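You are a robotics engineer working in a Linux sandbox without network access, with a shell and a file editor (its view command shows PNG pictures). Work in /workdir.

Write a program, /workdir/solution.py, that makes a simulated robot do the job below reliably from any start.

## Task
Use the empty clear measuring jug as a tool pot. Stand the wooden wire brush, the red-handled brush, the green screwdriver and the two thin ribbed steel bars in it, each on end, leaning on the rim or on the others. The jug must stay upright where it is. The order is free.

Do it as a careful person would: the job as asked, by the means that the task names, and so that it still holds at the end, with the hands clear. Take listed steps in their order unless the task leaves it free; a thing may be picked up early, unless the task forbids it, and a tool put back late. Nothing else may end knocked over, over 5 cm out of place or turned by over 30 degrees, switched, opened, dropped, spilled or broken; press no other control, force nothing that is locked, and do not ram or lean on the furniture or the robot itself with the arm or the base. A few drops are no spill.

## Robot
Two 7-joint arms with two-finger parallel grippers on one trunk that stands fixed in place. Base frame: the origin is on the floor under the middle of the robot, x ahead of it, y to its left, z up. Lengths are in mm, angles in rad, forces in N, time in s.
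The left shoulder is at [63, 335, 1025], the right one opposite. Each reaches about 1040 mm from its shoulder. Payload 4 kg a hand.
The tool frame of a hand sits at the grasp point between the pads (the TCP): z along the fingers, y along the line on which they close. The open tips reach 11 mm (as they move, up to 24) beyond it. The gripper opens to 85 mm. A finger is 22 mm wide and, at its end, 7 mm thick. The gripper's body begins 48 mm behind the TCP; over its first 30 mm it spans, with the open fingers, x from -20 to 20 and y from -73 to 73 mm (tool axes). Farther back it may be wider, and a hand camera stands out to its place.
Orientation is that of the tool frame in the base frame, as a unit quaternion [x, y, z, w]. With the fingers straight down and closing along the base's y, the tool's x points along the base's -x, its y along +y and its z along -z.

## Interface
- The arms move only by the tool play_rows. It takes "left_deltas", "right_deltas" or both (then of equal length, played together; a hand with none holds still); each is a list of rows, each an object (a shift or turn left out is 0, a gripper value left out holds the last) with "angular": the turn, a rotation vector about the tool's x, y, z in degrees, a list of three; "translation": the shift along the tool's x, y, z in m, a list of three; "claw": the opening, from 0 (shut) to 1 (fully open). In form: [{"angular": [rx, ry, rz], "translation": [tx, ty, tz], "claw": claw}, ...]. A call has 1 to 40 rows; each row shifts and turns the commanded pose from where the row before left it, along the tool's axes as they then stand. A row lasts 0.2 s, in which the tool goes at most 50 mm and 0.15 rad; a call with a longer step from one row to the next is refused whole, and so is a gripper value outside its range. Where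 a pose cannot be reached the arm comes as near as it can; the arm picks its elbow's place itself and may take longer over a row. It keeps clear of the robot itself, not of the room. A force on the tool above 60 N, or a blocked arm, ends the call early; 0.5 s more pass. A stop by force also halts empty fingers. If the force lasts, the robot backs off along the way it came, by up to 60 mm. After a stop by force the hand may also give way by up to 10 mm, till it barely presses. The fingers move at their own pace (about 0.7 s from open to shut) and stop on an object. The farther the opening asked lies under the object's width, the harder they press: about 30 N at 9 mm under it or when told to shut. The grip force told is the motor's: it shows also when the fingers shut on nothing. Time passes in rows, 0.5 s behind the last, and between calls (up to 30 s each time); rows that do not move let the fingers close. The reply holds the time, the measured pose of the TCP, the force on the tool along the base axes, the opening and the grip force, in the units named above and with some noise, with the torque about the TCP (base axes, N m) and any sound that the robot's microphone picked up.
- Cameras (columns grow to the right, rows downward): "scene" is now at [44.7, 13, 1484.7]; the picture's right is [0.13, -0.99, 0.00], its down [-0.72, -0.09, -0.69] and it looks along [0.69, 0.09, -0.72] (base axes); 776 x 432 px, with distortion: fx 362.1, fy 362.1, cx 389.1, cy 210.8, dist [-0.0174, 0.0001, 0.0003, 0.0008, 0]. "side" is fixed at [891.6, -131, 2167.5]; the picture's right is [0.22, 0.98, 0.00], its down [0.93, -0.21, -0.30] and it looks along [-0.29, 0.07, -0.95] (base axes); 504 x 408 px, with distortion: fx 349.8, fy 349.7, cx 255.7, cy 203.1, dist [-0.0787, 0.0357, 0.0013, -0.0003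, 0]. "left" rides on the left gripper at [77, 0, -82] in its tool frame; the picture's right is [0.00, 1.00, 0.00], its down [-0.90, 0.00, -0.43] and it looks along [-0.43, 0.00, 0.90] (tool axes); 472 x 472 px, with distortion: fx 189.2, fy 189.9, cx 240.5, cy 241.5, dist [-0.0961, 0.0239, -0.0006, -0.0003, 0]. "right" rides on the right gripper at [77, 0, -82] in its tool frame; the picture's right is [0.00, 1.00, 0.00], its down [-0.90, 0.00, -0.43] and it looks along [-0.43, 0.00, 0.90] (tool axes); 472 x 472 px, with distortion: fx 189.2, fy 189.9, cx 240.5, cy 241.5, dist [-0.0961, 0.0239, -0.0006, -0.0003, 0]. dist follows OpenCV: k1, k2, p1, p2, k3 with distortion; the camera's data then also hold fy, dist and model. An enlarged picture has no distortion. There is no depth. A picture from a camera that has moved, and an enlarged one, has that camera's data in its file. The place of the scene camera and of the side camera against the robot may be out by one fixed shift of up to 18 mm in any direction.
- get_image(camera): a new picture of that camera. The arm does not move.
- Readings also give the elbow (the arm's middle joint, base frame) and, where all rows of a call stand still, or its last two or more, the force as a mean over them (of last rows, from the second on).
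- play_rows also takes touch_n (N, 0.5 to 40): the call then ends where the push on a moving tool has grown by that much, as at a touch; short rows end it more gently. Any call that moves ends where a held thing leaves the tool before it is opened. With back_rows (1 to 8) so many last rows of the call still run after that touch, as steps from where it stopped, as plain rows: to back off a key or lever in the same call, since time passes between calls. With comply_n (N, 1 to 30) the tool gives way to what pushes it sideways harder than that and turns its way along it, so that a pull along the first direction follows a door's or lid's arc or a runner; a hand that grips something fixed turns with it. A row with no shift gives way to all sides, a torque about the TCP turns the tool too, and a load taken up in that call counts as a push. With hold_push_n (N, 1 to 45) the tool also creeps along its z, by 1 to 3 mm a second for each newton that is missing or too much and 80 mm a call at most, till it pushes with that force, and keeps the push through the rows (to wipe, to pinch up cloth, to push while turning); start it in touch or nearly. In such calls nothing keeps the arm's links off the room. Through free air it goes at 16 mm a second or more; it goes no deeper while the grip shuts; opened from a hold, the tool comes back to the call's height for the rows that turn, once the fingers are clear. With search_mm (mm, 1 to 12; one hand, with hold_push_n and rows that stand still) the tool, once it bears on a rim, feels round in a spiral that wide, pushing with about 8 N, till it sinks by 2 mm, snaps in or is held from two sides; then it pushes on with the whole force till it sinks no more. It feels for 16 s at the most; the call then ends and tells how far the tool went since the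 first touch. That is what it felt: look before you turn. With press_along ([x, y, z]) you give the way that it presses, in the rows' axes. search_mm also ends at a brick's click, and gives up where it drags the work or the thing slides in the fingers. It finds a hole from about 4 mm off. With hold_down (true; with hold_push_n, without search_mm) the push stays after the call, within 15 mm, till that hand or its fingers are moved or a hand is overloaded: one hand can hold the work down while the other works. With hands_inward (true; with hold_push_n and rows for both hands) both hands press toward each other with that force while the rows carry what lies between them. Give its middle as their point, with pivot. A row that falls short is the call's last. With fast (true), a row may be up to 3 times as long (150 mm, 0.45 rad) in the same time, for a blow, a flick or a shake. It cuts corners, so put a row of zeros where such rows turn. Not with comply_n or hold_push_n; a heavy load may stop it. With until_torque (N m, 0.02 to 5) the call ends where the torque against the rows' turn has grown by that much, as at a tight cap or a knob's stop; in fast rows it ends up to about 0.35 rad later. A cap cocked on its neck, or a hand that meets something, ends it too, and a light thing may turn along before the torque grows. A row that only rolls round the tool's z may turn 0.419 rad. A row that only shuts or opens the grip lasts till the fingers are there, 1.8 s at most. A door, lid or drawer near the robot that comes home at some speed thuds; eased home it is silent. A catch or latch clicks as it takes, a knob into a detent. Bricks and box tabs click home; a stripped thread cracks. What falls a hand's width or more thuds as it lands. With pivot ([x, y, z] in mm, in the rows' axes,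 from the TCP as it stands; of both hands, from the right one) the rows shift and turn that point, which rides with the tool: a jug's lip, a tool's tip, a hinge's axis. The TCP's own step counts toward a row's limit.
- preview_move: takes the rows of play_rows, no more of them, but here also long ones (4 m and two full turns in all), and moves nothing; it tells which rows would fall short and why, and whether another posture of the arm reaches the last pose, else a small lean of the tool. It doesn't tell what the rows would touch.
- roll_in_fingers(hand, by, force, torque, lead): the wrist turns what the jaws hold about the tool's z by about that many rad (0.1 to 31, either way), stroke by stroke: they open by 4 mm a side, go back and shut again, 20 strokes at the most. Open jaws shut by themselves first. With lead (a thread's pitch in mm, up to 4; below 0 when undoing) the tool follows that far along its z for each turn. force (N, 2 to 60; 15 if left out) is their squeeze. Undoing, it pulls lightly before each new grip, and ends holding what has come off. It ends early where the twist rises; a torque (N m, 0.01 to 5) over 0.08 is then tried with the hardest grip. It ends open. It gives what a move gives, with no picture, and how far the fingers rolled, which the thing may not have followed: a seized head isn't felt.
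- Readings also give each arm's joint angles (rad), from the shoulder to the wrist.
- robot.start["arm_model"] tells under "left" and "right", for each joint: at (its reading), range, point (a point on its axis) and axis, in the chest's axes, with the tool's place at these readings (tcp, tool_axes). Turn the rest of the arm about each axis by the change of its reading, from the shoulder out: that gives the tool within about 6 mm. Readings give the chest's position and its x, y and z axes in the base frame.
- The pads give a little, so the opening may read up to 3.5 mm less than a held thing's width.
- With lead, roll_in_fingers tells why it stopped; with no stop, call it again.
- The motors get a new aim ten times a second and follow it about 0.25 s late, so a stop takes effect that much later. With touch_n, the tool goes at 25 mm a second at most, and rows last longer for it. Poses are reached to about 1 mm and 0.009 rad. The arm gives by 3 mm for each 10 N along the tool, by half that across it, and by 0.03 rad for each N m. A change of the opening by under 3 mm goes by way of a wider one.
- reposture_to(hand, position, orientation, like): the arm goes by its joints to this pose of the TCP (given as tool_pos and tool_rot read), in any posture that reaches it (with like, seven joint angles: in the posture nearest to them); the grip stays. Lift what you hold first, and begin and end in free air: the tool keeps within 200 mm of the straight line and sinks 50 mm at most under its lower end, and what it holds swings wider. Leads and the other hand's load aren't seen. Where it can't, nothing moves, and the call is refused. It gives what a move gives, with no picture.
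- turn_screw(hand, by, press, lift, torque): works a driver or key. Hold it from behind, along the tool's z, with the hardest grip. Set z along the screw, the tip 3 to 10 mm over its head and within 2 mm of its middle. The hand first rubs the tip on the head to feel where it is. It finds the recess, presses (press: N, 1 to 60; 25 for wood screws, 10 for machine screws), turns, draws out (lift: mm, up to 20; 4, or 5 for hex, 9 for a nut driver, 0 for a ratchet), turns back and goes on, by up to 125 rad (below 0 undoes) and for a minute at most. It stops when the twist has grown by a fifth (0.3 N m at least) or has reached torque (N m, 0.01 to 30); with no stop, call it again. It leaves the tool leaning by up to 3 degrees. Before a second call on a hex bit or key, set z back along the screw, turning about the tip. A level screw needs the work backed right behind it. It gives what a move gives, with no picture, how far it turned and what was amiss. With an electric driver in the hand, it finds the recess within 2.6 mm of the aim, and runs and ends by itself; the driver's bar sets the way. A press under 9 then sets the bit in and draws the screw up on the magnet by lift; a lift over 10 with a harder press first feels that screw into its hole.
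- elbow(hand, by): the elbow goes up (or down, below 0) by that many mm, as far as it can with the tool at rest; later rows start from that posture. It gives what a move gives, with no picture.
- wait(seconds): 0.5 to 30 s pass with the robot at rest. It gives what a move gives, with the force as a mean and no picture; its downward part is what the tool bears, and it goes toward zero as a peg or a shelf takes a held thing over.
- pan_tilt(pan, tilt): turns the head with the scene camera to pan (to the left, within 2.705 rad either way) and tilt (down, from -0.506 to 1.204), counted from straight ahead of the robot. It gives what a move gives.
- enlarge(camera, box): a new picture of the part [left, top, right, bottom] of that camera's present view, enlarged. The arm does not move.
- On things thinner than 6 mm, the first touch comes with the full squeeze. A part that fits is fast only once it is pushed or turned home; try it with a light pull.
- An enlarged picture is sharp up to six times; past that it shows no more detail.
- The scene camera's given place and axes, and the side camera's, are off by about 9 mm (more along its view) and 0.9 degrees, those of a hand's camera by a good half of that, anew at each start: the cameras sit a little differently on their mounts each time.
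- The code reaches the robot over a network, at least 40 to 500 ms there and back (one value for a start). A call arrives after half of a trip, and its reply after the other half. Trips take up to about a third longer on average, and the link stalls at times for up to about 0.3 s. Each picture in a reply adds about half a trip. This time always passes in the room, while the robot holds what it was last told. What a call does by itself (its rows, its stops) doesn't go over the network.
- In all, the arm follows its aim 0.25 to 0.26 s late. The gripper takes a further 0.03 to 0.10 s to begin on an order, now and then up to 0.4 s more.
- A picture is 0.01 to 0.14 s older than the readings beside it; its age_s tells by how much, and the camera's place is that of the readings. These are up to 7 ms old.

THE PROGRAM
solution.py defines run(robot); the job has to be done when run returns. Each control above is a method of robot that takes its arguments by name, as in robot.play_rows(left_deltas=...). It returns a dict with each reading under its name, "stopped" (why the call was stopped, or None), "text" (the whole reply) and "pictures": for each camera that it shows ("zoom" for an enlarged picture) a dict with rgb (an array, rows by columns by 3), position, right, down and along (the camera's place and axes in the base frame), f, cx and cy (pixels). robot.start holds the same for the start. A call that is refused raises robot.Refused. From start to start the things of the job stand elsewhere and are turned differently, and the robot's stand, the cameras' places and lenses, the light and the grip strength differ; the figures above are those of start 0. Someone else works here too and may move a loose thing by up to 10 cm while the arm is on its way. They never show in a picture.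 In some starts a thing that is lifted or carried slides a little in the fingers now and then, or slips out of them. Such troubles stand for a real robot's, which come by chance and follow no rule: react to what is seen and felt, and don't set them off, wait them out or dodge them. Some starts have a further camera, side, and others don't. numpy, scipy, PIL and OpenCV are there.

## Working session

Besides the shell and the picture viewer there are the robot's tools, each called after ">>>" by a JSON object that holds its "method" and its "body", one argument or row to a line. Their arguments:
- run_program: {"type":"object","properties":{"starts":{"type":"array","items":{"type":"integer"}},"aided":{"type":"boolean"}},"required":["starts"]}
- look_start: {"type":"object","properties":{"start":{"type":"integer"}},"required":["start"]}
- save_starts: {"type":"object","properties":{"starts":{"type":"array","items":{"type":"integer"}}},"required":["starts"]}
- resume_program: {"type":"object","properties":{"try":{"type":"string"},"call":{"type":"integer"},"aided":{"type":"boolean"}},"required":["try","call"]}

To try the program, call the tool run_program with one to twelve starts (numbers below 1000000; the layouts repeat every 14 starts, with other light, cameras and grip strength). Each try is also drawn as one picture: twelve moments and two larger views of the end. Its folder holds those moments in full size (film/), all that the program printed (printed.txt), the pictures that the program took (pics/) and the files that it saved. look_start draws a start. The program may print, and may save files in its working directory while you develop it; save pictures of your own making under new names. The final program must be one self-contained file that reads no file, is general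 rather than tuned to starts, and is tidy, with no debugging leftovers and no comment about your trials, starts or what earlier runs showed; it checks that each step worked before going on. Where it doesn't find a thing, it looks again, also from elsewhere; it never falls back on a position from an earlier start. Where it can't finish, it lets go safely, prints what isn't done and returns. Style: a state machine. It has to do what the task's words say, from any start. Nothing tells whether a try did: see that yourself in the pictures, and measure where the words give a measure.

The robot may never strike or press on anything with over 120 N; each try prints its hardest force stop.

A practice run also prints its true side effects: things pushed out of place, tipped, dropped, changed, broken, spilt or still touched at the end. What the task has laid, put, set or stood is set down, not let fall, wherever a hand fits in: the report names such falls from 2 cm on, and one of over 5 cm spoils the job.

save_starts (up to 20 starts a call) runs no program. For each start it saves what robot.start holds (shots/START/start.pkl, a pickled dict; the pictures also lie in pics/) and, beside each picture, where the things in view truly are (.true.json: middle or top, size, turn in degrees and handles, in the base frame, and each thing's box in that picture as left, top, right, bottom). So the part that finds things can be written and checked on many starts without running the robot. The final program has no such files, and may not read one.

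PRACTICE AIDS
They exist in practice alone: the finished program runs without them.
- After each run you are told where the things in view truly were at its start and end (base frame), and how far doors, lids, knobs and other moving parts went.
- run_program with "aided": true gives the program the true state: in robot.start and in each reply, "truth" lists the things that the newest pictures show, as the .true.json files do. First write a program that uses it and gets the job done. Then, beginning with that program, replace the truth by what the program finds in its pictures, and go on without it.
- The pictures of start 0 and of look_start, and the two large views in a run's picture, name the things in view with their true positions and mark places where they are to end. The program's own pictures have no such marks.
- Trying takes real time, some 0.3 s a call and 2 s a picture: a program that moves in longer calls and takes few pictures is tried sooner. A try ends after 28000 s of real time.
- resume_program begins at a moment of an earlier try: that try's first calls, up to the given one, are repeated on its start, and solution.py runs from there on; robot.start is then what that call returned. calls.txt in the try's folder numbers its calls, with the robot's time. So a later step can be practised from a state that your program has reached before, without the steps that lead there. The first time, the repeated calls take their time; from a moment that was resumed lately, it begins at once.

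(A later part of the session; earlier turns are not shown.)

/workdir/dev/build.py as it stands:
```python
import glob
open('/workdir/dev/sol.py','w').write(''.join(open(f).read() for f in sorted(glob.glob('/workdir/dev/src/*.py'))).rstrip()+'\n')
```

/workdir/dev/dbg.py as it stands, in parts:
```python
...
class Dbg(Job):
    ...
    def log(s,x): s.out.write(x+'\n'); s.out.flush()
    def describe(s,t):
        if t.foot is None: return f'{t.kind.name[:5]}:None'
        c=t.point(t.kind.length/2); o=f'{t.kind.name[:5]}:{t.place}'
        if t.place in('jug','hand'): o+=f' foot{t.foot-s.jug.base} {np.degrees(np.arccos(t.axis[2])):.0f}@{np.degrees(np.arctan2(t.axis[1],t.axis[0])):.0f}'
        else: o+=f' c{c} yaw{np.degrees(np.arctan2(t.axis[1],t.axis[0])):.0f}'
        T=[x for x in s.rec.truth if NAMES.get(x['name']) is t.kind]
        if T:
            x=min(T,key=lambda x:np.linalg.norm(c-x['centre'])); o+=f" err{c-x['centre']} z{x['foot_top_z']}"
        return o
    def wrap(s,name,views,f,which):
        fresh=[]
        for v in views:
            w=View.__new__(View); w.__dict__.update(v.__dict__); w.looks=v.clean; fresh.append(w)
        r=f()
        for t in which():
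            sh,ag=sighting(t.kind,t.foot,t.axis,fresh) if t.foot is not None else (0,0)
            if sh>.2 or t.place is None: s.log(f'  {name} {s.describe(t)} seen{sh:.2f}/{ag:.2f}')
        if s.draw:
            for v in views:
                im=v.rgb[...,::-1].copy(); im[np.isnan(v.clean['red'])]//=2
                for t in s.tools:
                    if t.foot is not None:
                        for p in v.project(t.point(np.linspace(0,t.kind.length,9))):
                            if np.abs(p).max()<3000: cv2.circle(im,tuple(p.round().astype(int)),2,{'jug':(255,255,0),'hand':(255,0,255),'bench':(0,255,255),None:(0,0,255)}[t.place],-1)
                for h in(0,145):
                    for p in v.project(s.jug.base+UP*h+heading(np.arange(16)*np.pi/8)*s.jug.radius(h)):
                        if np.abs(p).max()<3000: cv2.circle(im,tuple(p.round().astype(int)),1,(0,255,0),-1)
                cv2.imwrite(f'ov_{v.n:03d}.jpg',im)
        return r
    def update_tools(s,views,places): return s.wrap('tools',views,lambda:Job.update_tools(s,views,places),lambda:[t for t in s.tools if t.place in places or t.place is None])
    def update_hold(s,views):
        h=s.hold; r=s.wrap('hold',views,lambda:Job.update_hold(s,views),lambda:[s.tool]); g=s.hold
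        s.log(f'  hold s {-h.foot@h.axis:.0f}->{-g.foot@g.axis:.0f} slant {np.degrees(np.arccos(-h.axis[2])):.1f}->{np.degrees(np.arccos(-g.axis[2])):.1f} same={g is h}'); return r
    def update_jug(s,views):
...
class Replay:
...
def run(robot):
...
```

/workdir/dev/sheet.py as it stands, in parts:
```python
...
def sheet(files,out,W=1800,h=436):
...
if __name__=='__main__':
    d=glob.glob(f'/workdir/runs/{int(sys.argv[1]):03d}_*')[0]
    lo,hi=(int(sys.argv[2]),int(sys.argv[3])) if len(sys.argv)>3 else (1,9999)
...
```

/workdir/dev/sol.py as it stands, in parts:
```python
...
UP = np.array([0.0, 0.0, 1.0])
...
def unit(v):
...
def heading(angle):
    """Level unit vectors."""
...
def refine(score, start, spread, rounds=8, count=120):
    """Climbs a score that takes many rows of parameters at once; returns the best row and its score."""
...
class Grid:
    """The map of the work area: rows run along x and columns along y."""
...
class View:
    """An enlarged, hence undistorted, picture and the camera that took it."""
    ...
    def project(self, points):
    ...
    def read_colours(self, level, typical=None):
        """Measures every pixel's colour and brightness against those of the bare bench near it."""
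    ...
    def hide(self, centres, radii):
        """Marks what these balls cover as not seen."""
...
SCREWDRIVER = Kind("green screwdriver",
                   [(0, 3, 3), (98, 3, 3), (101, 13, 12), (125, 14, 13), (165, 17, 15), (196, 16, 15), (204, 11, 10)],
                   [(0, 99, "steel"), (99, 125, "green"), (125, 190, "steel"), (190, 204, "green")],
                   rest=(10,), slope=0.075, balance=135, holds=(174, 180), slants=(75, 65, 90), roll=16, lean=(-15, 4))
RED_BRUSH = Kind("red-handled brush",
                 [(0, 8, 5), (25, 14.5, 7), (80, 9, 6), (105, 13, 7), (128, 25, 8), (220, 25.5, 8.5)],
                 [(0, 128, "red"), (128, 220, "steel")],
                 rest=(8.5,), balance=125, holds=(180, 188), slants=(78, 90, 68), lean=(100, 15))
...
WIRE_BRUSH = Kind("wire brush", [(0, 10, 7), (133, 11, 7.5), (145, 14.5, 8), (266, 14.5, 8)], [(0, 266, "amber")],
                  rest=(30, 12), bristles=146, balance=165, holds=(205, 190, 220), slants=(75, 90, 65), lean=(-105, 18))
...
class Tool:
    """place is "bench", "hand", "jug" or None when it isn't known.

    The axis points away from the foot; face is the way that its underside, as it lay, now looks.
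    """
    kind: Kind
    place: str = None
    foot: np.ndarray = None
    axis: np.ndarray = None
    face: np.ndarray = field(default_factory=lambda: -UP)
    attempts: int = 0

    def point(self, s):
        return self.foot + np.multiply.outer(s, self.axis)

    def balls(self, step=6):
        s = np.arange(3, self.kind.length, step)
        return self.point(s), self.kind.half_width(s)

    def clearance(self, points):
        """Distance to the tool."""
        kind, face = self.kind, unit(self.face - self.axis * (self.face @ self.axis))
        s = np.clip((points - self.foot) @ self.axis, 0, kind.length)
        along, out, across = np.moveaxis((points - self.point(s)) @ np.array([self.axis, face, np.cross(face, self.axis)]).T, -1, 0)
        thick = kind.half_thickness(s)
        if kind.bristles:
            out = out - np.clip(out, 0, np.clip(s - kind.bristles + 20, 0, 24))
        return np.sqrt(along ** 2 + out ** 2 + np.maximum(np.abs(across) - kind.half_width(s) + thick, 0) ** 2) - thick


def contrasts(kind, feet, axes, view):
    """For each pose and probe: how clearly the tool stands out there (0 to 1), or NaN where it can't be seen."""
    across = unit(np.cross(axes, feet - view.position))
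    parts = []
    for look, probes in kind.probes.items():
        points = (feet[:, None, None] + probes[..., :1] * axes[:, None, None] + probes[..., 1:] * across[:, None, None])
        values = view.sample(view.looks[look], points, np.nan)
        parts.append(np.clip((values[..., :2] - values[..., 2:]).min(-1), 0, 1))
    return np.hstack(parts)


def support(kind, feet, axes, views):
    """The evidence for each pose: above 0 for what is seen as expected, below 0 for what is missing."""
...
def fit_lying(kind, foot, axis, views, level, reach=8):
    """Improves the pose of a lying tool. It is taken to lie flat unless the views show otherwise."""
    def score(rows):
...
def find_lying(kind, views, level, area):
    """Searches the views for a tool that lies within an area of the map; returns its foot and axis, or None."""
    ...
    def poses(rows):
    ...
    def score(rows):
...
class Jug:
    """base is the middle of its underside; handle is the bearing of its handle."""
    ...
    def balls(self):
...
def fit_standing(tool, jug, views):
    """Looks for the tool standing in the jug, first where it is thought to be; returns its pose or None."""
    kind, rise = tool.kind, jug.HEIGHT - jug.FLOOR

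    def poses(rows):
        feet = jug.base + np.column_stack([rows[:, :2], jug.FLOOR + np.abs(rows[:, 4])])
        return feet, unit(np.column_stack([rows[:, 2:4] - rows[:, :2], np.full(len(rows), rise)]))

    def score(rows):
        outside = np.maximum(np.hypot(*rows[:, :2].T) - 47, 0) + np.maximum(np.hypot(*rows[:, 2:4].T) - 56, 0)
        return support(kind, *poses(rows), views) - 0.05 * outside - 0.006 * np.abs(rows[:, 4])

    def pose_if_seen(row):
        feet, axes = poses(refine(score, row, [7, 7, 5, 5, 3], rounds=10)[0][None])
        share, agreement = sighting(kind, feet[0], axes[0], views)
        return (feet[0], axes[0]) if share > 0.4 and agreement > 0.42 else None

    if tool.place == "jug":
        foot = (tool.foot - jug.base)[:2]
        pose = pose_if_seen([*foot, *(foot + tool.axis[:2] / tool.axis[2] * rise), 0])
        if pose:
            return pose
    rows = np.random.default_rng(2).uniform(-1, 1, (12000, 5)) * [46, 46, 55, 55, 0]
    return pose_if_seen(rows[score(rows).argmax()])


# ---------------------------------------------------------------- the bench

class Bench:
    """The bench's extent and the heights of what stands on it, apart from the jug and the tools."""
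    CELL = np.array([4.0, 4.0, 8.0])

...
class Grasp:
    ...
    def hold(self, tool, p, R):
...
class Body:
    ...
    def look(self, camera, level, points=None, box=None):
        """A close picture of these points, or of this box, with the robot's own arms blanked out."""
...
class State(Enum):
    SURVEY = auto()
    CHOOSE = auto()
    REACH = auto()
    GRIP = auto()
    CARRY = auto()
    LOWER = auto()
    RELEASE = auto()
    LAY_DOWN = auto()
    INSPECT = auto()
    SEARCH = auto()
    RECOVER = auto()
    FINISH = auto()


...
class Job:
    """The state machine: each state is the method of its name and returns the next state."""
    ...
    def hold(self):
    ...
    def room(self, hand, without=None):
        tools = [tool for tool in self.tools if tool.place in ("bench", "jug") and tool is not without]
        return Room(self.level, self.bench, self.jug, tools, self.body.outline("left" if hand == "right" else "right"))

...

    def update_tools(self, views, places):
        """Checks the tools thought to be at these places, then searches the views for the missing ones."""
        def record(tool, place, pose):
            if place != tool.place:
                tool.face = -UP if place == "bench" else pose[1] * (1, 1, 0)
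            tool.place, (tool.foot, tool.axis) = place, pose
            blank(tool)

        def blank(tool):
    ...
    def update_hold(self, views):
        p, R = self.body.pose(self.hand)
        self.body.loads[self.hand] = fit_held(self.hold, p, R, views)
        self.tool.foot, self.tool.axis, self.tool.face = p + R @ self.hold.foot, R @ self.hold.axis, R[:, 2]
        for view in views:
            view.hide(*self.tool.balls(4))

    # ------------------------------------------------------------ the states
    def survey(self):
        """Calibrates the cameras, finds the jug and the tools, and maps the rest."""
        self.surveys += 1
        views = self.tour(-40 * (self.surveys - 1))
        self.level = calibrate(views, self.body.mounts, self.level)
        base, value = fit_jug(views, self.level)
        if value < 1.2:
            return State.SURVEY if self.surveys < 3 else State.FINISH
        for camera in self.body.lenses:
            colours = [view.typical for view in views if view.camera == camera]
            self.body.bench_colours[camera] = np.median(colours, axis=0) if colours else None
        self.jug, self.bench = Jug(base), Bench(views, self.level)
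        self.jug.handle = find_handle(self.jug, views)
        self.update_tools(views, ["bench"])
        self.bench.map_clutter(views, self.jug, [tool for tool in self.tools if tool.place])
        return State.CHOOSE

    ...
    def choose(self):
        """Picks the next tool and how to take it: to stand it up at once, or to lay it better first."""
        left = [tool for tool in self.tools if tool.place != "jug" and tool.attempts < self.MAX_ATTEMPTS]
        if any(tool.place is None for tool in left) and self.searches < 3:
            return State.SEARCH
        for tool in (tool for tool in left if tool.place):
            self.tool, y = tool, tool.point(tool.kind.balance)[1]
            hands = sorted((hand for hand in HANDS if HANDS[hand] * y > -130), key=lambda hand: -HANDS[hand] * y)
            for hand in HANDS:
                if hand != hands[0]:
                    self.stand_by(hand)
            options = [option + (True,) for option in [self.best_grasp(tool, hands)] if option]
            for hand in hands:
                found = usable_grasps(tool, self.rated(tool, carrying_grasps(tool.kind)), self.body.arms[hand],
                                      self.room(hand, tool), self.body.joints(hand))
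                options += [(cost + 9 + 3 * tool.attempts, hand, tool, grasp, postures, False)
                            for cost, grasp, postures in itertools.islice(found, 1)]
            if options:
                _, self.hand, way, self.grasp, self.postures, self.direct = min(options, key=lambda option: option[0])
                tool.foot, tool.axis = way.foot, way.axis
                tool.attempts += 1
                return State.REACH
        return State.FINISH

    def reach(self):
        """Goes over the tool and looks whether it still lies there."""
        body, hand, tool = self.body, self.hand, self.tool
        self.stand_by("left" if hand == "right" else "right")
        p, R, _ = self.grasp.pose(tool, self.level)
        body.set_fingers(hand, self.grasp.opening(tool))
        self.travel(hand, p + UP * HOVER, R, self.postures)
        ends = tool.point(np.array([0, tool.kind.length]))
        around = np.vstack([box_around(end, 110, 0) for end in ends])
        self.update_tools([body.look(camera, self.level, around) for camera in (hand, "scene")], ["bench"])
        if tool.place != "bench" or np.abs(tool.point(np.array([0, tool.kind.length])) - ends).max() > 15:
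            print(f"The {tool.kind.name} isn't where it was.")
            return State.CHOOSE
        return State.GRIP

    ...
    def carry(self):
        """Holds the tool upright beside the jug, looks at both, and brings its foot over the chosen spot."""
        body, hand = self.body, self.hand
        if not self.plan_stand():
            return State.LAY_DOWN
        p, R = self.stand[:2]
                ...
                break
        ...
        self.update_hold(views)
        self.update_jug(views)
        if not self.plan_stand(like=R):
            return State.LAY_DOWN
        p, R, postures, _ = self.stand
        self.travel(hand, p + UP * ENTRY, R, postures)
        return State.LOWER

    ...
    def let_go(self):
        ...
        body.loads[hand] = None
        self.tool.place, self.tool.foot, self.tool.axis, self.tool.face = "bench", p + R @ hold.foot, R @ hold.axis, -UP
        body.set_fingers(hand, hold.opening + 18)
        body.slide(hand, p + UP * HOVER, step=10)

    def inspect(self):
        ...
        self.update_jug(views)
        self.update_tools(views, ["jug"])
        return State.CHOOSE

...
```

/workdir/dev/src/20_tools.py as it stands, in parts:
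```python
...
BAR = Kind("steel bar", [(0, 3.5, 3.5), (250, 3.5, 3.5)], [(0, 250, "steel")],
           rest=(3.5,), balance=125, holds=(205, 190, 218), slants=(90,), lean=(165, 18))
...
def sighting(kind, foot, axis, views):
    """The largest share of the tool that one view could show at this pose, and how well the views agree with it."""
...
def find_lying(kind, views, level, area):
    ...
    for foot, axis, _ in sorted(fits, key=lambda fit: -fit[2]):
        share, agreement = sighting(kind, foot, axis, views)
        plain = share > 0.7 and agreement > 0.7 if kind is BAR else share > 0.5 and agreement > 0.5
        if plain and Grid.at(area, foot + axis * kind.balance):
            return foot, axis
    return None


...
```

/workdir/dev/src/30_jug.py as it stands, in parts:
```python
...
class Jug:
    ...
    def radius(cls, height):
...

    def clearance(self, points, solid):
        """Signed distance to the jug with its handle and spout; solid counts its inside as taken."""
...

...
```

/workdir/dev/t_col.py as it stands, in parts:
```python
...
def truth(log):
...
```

View /workdir/pics/a.png

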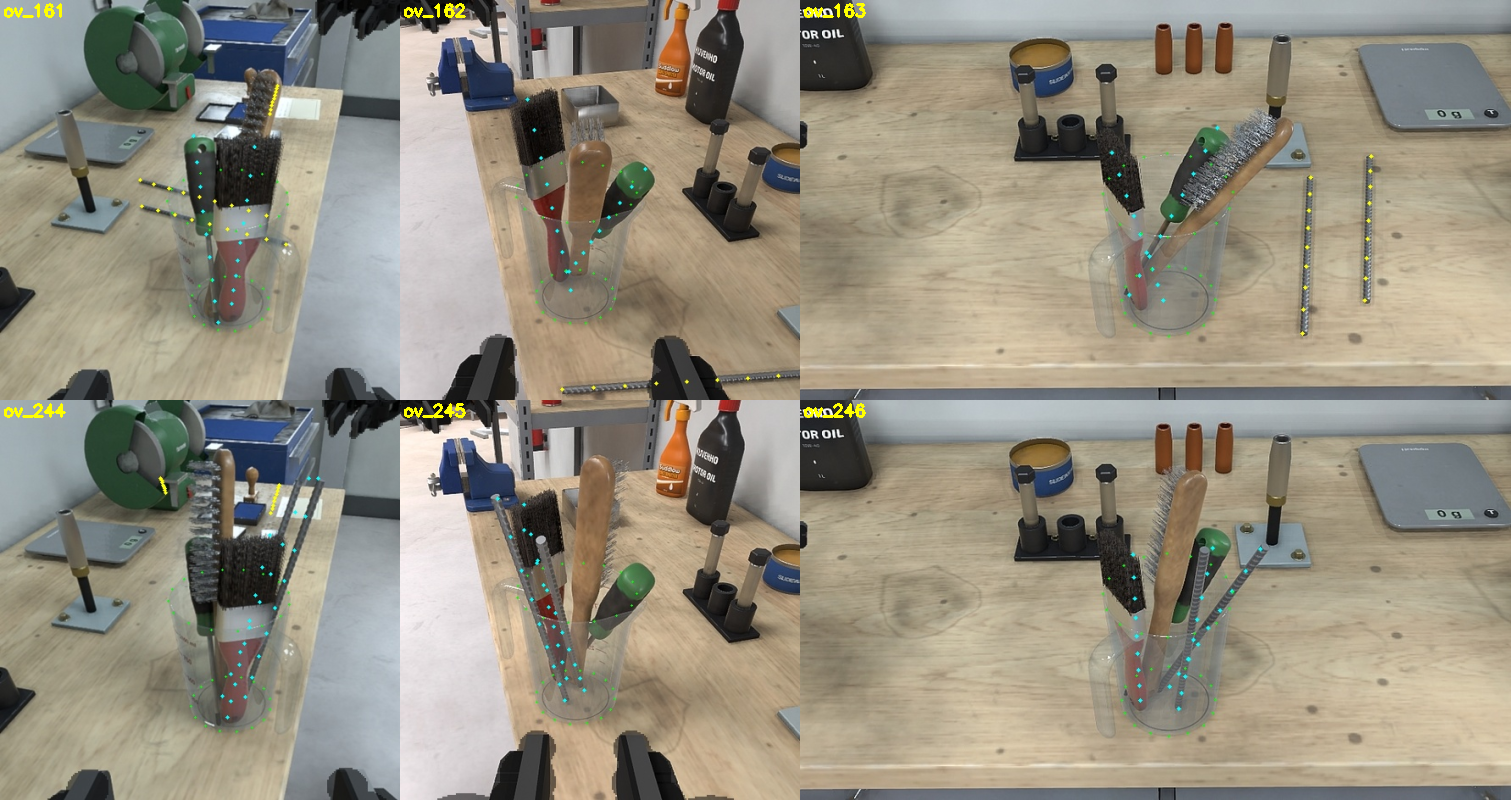

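```bash
cd /workdir/dev; cat > rp.py <<'E'
"""Replays a run and pickles (job state, views) at each update_* call: rp.py RUN"""
import sys,os,glob,pickle,copy
sys.path.insert(0,'/workdir/dev')
from dbg import *
def load(d):
    f=open(d+'/rec.pkl','rb'); start=pickle.load(f); calls=[]
    while True:
        try: calls.append(pickle.load(f))
        except EOFError: break
    return start,calls
E
cat > t_look.py <<'E'
from rp import *
from sheet import sheet
d='/workdir/runs/010_start1'
os.makedirs('/tmp/rp',exist_ok=True); os.chdir('/tmp/rp')
j=Dbg(Replay(d),draw=False)
keep={}
step=j.step
def st(s):
    r=step(s)
    for v in j.views: keep[v.n]=v
    for n in list(keep):
        if n not in (161,162,163,244,245,246): del keep[n]
    return r
j.step=st
try: j.run()
except EOFError as e: print(e)
ims=[]
for n,v in keep.items():
    L=v.clean
    im=np.dstack([np.nan_to_num(L['steel']).clip(0,1.5)/1.5,np.nan_to_num(L['amber']),np.nan_to_num(L['red'])])*255
    ims.append(im.astype(np.uint8))
sheet(ims,'/workdir/pics/a.png',1700,400)
E
time python t_look.py
```

```text
Not done: not seen in the jug: green screwdriver, wire brush.
real	0m42.992s
user	0m42.099s
sys	0m1.491s
```

View /workdir/pics/a.png

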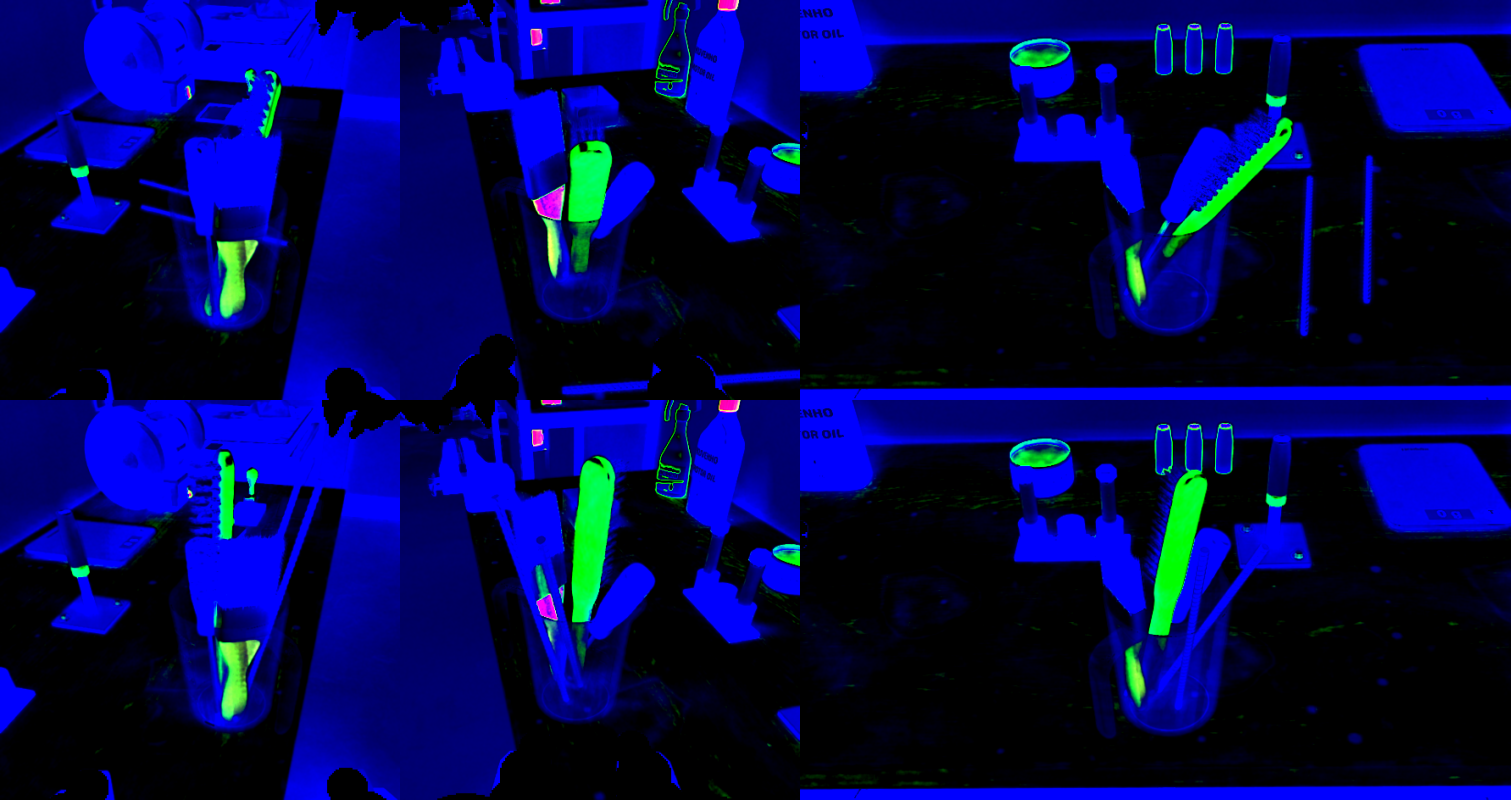

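```bash
cd /workdir/dev; python - <<'E'
import re
def sub(f,a,b,n=1):
    s=open(f).read(); assert s.count(a)>=1,(f,a); open(f,'w').write(s.replace(a,b) if n==0 else s.replace(a,b,n))
# two viewpoints for lying tools
sub('src/20_tools.py','''        share, agreement = sighting(kind, foot, axis, views)
        plain = share > 0.7 and agreement > 0.7 if kind is BAR else share > 0.5 and agreement > 0.5
        if plain and Grid.at(area, foot + axis * kind.balance):
            return foot, axis
''','''        share, agreement = sighting(kind, foot, axis, views)
        plain = share > 0.7 and agreement > 0.7 if kind is BAR else share > 0.5 and agreement > 0.5
        witnesses = {tuple(view.position.round(-1)) for view in views if min(sighting(kind, foot, axis, [view])) > 0.45}
        if plain and len(witnesses) > 1 and Grid.at(area, foot + axis * kind.balance):
            return foot, axis
''')
sub('src/30_jug.py','''    def clearance(self, points, solid):''','''    def unveil(self, view):
        """Allows for the jug's hazy wall, behind which red and steel look paler and wood can't be told."""
        rings = [self.base + UP * h + heading(np.arange(24) * np.pi / 12) * self.radius(h) for h in (0, self.HEIGHT)]
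        outline = cv2.convexHull(np.rint(view.project(np.vstack(rings))).astype(np.int32))
        behind = cv2.fillConvexPoly(np.zeros(view.rgb.shape[:2], np.uint8), outline, 1) > 0
        view.looks["amber"][behind] = np.nan
        view.looks["red"][behind] = np.minimum(2 * view.looks["red"][behind], 1)
        view.looks["steel"][behind] = 1.7 * view.looks["steel"][behind] - 0.2

    def clearance(self, points, solid):''')
E
cat > t_stand.py <<'E'
"""Collects the inspection views of runs with their truth."""
from rp import *
import lzma
out=[]
for d in sorted(glob.glob('/workdir/runs/'+sys.argv[1])):
    start,calls=load(d)
    print(d,len(calls))
    for n in (163,246):
        for t in calls[n-1][2]['truth']:
            if t['name'] in NAMES: print(n,{k:v for k,v in t.items() if k not in('box',)})
E
python t_stand.py 010_start1 | cut -c1-330
```

```text
/workdir/runs/010_start1 246
163 {'name': 'wire brush', 'centre': [582.0, -28.0, 1027.0], 'size': [266.0, 30.0, 40.0], 'yaw': -103.0, 'tilt': 123, 'foot_top_z': [904.0, 1150.0], 'handles': [[589.0, 1.0, 956.0]]}
163 {'name': 'grease brush', 'centre': [563.0, 34.0, 1014.0], 'size': [220.0, 51.0, 17.0], 'yaw': 154.0, 'tilt': 95, 'foot_top_z': [902.0, 1126.0], 'handles': [[569.0, 30.0, 950.0]]}
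163 {'name': 'cross screwdriver', 'centre': [606.0, -2.0, 995.0], 'size': [204.0, 34.0, 31.0], 'yaw': 114.0, 'tilt': 56, 'foot_top_z': [901.0, 1089.0], 'handles': [[619.0, -31.0, 1041.0]]}
163 {'name': 'ribbed cross bar', 'centre': [697.0, -234.0, 904.0], 'size': [250.0, 7.0, 7.0], 'yaw': 168.0, 'tilt': 0, 'foot_top_z': [900.0, 907.0]}
163 {'name': 'ribbed cross bar', 'centre': [656.0, -158.0, 904.0], 'size': [250.0, 7.0, 7.0], 'yaw': 170.0, 'tilt': 0, 'foot_top_z': [900.0, 907.0]}
246 {'name': 'wire brush', 'centre': [598.0, 3.0, 1037.0], 'size': [266.0, 30.0, 40.0], 'yaw': -85.0, 'tilt': 96, 'foot_top_z': [902.0, 1172.0], 'handles': [[587.0, 10.0, 961.0]]}
246 {'name': 'grease brush', 'centre': [562.0, 34.0, 1014.0], 'size': [220.0, 51.0, 17.0], 'yaw': 159.0, 'tilt': 95, 'foot_top_z': [902.0, 1126.0], 'handles': [[569.0, 31.0, 950.0]]}
246 {'name': 'cross screwdriver', 'centre': [605.0, -2.0, 994.0], 'size': [204.0, 34.0, 31.0], 'yaw': 115.0, 'tilt': 56, 'foot_top_z': [901.0, 1088.0], 'handles': [[619.0, -31.0, 1041.0]]}
246 {'name': 'ribbed cross bar', 'centre': [563.0, -37.0, 1019.0], 'size': [250.0, 7.0, 7.0], 'yaw': -123.0, 'tilt': 115, 'foot_top_z': [904.0, 1134.0]}
246 {'name': 'ribbed cross bar', 'centre': [539.0, -22.0, 1026.0], 'size': [250.0, 7.0, 7.0], 'yaw': -162.0, 'tilt': 98, 'foot_top_z': [904.0, 1149.0]}
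```

```bash
cd /workdir/dev; cat > ed.py <<'E'
def sub(f,a,b):
    f='/workdir/dev/'+(f if f.endswith('.py') else 'src/'+next(x for x in __import__('os').listdir('/workdir/dev/src') if x.startswith(f)))
    s=open(f).read(); assert s.count(a)==1,(f,s.count(a),a); open(f,'w').write(s.replace(a,b))
def between(f,a,b,new):
    f='/workdir/dev/'+(f if f.endswith('.py') else 'src/'+next(x for x in __import__('os').listdir('/workdir/dev/src') if x.startswith(f)))
    s=open(f).read(); assert s.count(a)==1,(f,s.count(a),a); i=s.index(a); k=s.index(b,i) if b else len(s); open(f,'w').write(s[:i]+new+s[k:])
E
python - <<'E'
from ed import *
between('70','    def update_tools(self, views, places):','    def update_hold','''    def tools_at(self, *places):
        return [tool for tool in self.tools if tool.place in places]

    def update_lying(self, views):
        """Checks the tools on the bench, then searches it for those that are missing or in doubt."""
        blank(views, [tool for tool in self.tools_at("jug") if not tool.doubted])
        for tool in self.tools_at("bench"):
            if sighting(tool.kind, tool.foot, tool.axis, views)[0] > 0.5:
                pose = fit_lying(tool.kind, tool.foot, tool.axis, views, self.level)[:2]
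                if sighting(tool.kind, *pose, views)[1] < 0.6:
                    tool.place = None
                    continue
                tool.foot, tool.axis = pose
            blank(views, [tool])
        for tool in self.tools:
            if (tool.place is None or tool.doubted) and (pose := find_lying(tool.kind, views, self.level, self.bench.top)):
                tool.put("bench", *pose, -UP)
                blank(views, [tool])

    def update_standing(self, views):
        """Checks how the tools in the jug stand, and whether a missing one is among them."""
        for view in views:
            self.jug.unveil(view)
        blank(views, self.tools_at("bench"))
        seen = []
        for tool in self.tools_at("jug") + self.tools_at(None):
            if tool.kind is BAR:
                blank(views, seen)
            pose = fit_standing(tool, self.jug, views)
            if pose:
                tool.put("jug", *pose, tool.face if tool.place else pose[1] * (1, 1, 0))
                seen.append(tool)
            elif tool.place:
                tool.doubted = True

''')
sub('70','''        tools = [tool for tool in self.tools if tool.place in ("bench", "jug") and tool is not without]
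''','''        tools = [tool for tool in self.tools_at("bench", "jug") if tool is not without]
''')
sub('70','''        self.update_tools(views, ["bench"])
        self.bench.map''','''        self.update_lying(views)
        self.bench.map''')
sub('70','''self.update_tools([body.look(camera, self.level, around) for camera in (hand, "scene")], ["bench"])''','''self.update_lying([body.look(camera, self.level, around) for camera in (hand, "scene")])''')
sub('70','''        self.update_tools(views, ["jug"])
''','''        self.update_standing(views)
''')
sub('70','''        self.update_jug(views)
        self.update_tools(views, ["jug", "bench"])
        return State.CHOOSE
''','''        self.update_jug(views)
        self.update_lying(views)
        return State.INSPECT if self.tools_at(None) else State.CHOOSE
''')
sub('70','''        if any(tool.place is None for tool in left) and self.searches < 3:
''','''        if self.searches < (3 if self.tools_at(None) else any(tool.doubted for tool in self.tools)):
''')
sub('70','''        self.tool.place, self.tool.foot, self.tool.axis, self.tool.face = "bench", p + R @ hold.foot, R @ hold.axis, -UP
''','''        self.tool.put("bench", p + R @ hold.foot, R @ hold.axis, -UP)
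''')
sub('70','''        self.tool.foot, self.tool.axis, self.tool.face = p + R @ self.hold.foot, R @ self.hold.axis, R[:, 2]
        for view in views:
            view.hide(*self.tool.balls(4))
''','''        self.tool.put("hand", p + R @ self.hold.foot, R @ self.hold.axis, R[:, 2])
        blank(views, [self.tool])
''')
sub('20','''    attempts: int = 0

''','''    doubted: bool = False
    attempts: int = 0

    def put(self, place, foot, axis, face):
        self.place, self.foot, self.axis, self.face, self.doubted = place, foot, axis, face, False

''')
sub('20','''def contrasts(kind''','''def blank(views, tools):
    """Takes these tools out of the views, so that they aren't mistaken for others."""
    for view, tool in itertools.product(views, tools):
        centres, radii = tool.balls(4)
        view.hide(centres, radii + 2)


def contrasts(kind''')
between('30','''    def pose_if_seen(row):''',None,'''    rows = np.random.default_rng(2).uniform(-1, 1, (12000, 5)) * [46, 46, 55, 55, 0]
    starts = list(rows[np.argsort(-score(rows))[:3]])
    if tool.place == "jug":
        foot = (tool.foot - jug.base)[:2]
        starts.append([*foot, *(foot + tool.axis[:2] / tool.axis[2] * rise), 0])
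    row, value = max((refine(score, start, [7, 7, 5, 5, 3], rounds=10) for start in starts), key=lambda fit: fit[1])
    feet, axes = poses(row[None])
    return (feet[0], axes[0]) if value > (0.03 if tool.place else 0.2) else None
''')
between('dbg.py','    def update_tools','    def update_hold','''    def update_lying(s,views): return s.wrap('lying',views,lambda:Job.update_lying(s,views),lambda:s.tools_at('bench',None))
    def update_standing(s,views): return s.wrap('stand',views,lambda:Job.update_standing(s,views),lambda:s.tools_at('jug',None))
''')
sub('dbg.py','''o+=f" err{c-x['centre']} z{x['foot_top_z']}"''','''o+=f" err{c-x['centre']} z{x['foot_top_z']}"
            if t.place=='jug' and x.get('handles'):
                a=unit(np.array(x['handles'][0])-x['centre']); a=a*np.sign(a[2]); o+=f" true{np.degrees(np.arccos(a[2])):.0f}@{np.degrees(np.arctan2(a[1],a[0])):.0f}"
        if t.doubted: o+=' DOUBTED' ''')
sub('dbg.py','''if sh>.2 or t.place is None: s.log(f'  {name} {s.describe(t)} seen{sh:.2f}/{ag:.2f}')''','''if sh>.5 or t.place!='bench': s.log(f'  {name} {s.describe(t)} seen{sh:.2f}/{ag:.2f}'+(f' sup{support(t.kind,t.foot[None],t.axis[None],views if 0 else fresh)[0]:.2f}' if t.place=='jug' else ''))''')
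E
python build.py
cat > t_stand.py <<'E'
"""Re-fits the standing tools at each inspection of recorded runs, with priors from the truth of the one before."""
from rp import *
import re
def cases(d):
    """(views, jug, truth) at each INSPECT, cached."""
    c='/tmp/rp/insp_'+os.path.basename(d)+'.pkl'
    if os.path.exists(c): return pickle.load(open(c,'rb'))
E
cat > t_look.py <<'E'
from rp import *
d=glob.glob('/workdir/runs/'+sys.argv[1])[0]
os.makedirs('/tmp/rp',exist_ok=True); os.chdir('/tmp/rp')
j=Dbg(Replay(d),draw=True)
try: j.run()
except EOFError as e: print(e)
E
python t_look.py 010_start1; grep -E 'stand [a-z -]*:|==' /tmp/rp/log.txt | grep -B1 'stand ' | cut -c1-160
```

```text
diverged at 147: reposture_to vs play_rows
== INSPECT t180.6 cpu24
  stand green:jug foot[-2.1  5.1  5.6] 21@-45 err[ 0.1 -5.   0.2] z[900.0, 1103.0] true26@-50 seen1.00/0.66 sup1.07
--
== INSPECT t273.7 cpu28
  stand green:jug foot[-1.5  5.8  6. ] 21@-45 err[ 0.9 -4.8  0.4] z[900.0, 1103.0] true25@-48 seen1.00/0.52 sup0.65
  stand red-h:jug foot[-1.5 16.1  6.4] 11@132 err[-1.5 -4.   1.5] z[903.0, 1123.0] true12@113 seen1.00/0.48 sup0.53
```

```bash
cd /workdir/dev; python - <<'E'
from ed import *
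sub('dbg.py','''        r=f()
        for t in which():''','''        if not isinstance(s.rec,Replay):
            with open('cases.pkl','ab') as fh: pickle.dump(dict(name=name,views=[(v.camera,v.n,s.body.mounts[v.camera],v.typical,np.packbits(np.isnan(v.clean['red']))) for v in views],tools=[(t.kind.name,t.place,t.foot,t.axis,t.face) for t in s.tools],jug=(s.jug.base,s.jug.handle),level=s.level,truth=s.rec.truth,hold=s.hold and (s.tools.index(s.tool),s.hold.foot,s.hold.axis,s.hold.opening,s.body.pose(s.hand))),fh)
        r=f()
        for t in which():''')
E
cat >> rp.py <<'E'
KINDS={k.name:k for k in (SCREWDRIVER,RED_BRUSH,WIRE_BRUSH,BAR)}
def cases(d,name=None):
    start,calls=load(d); f=open(d+'/cases.pkl','rb')
    while True:
        try: c=pickle.load(f)
        except EOFError: return
        if name and c['name']!=name: continue
        def mk(c=c):
            vs=[]
            for cam,n,mount,typ,mask in c['views']:
                v=View(cam,calls[n-1][2]['pictures']['zoom'],mount); v.read_colours(c['level'],typ); v.n=n
                m=np.unpackbits(mask)[:v.light.size].reshape(v.light.shape)>0
                for im in v.looks.values(): im[m]=np.nan
                vs.append(v)
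            return vs
        c['mk']=mk; c['n']=c['views'][0][1]
        c['tools']=[Tool(KINDS[k],p,ft,ax,fc) for k,p,ft,ax,fc in c['tools']]; c['jug']=Jug(*c['jug'])
        yield c
E
cat > summ.py <<'E'
"""One line a try: summ.py RUN"""
import sys,glob,re
for d in sorted(glob.glob(f'/workdir/runs/{int(sys.argv[1]):03d}_*'),key=lambda d:int(d.split('start')[1])):
    L=open(d+'/log.txt').read().split('\n')
    seq=''
    for l in L:
        if l.startswith('== '):
            w=l.split(); s=w[1]
            if s=='REACH': seq+=f" {w[4][0]}{w[5][:1].upper()}"+('' if 'direct=True' in l else '~')
            else: seq+={'SURVEY':'V','CHOOSE':'','GRIP':'g','CARRY':'c','LOWER':'l','RELEASE':'r','LAY_DOWN':'D','INSPECT':'i','SEARCH':'S','RECOVER':'!'}[s]
        elif l.startswith('!!'): seq+='['+l[3:].replace('The ','')[:46]+']'
        elif l.startswith('Traceback'): seq+='[CRASH]'
    t=[x for x in re.findall(r' t(\d+)\.',' '.join(L))]
    print(d.split('start')[1],f't{t[-1] if t else 0}',seq)
E
python build.py; python summ.py 10
```

```text
1 t540 V lGgclri lRgclri rWgclri rSgclri rSgclri[Not done: not seen in the jug: green screwdriv]
```

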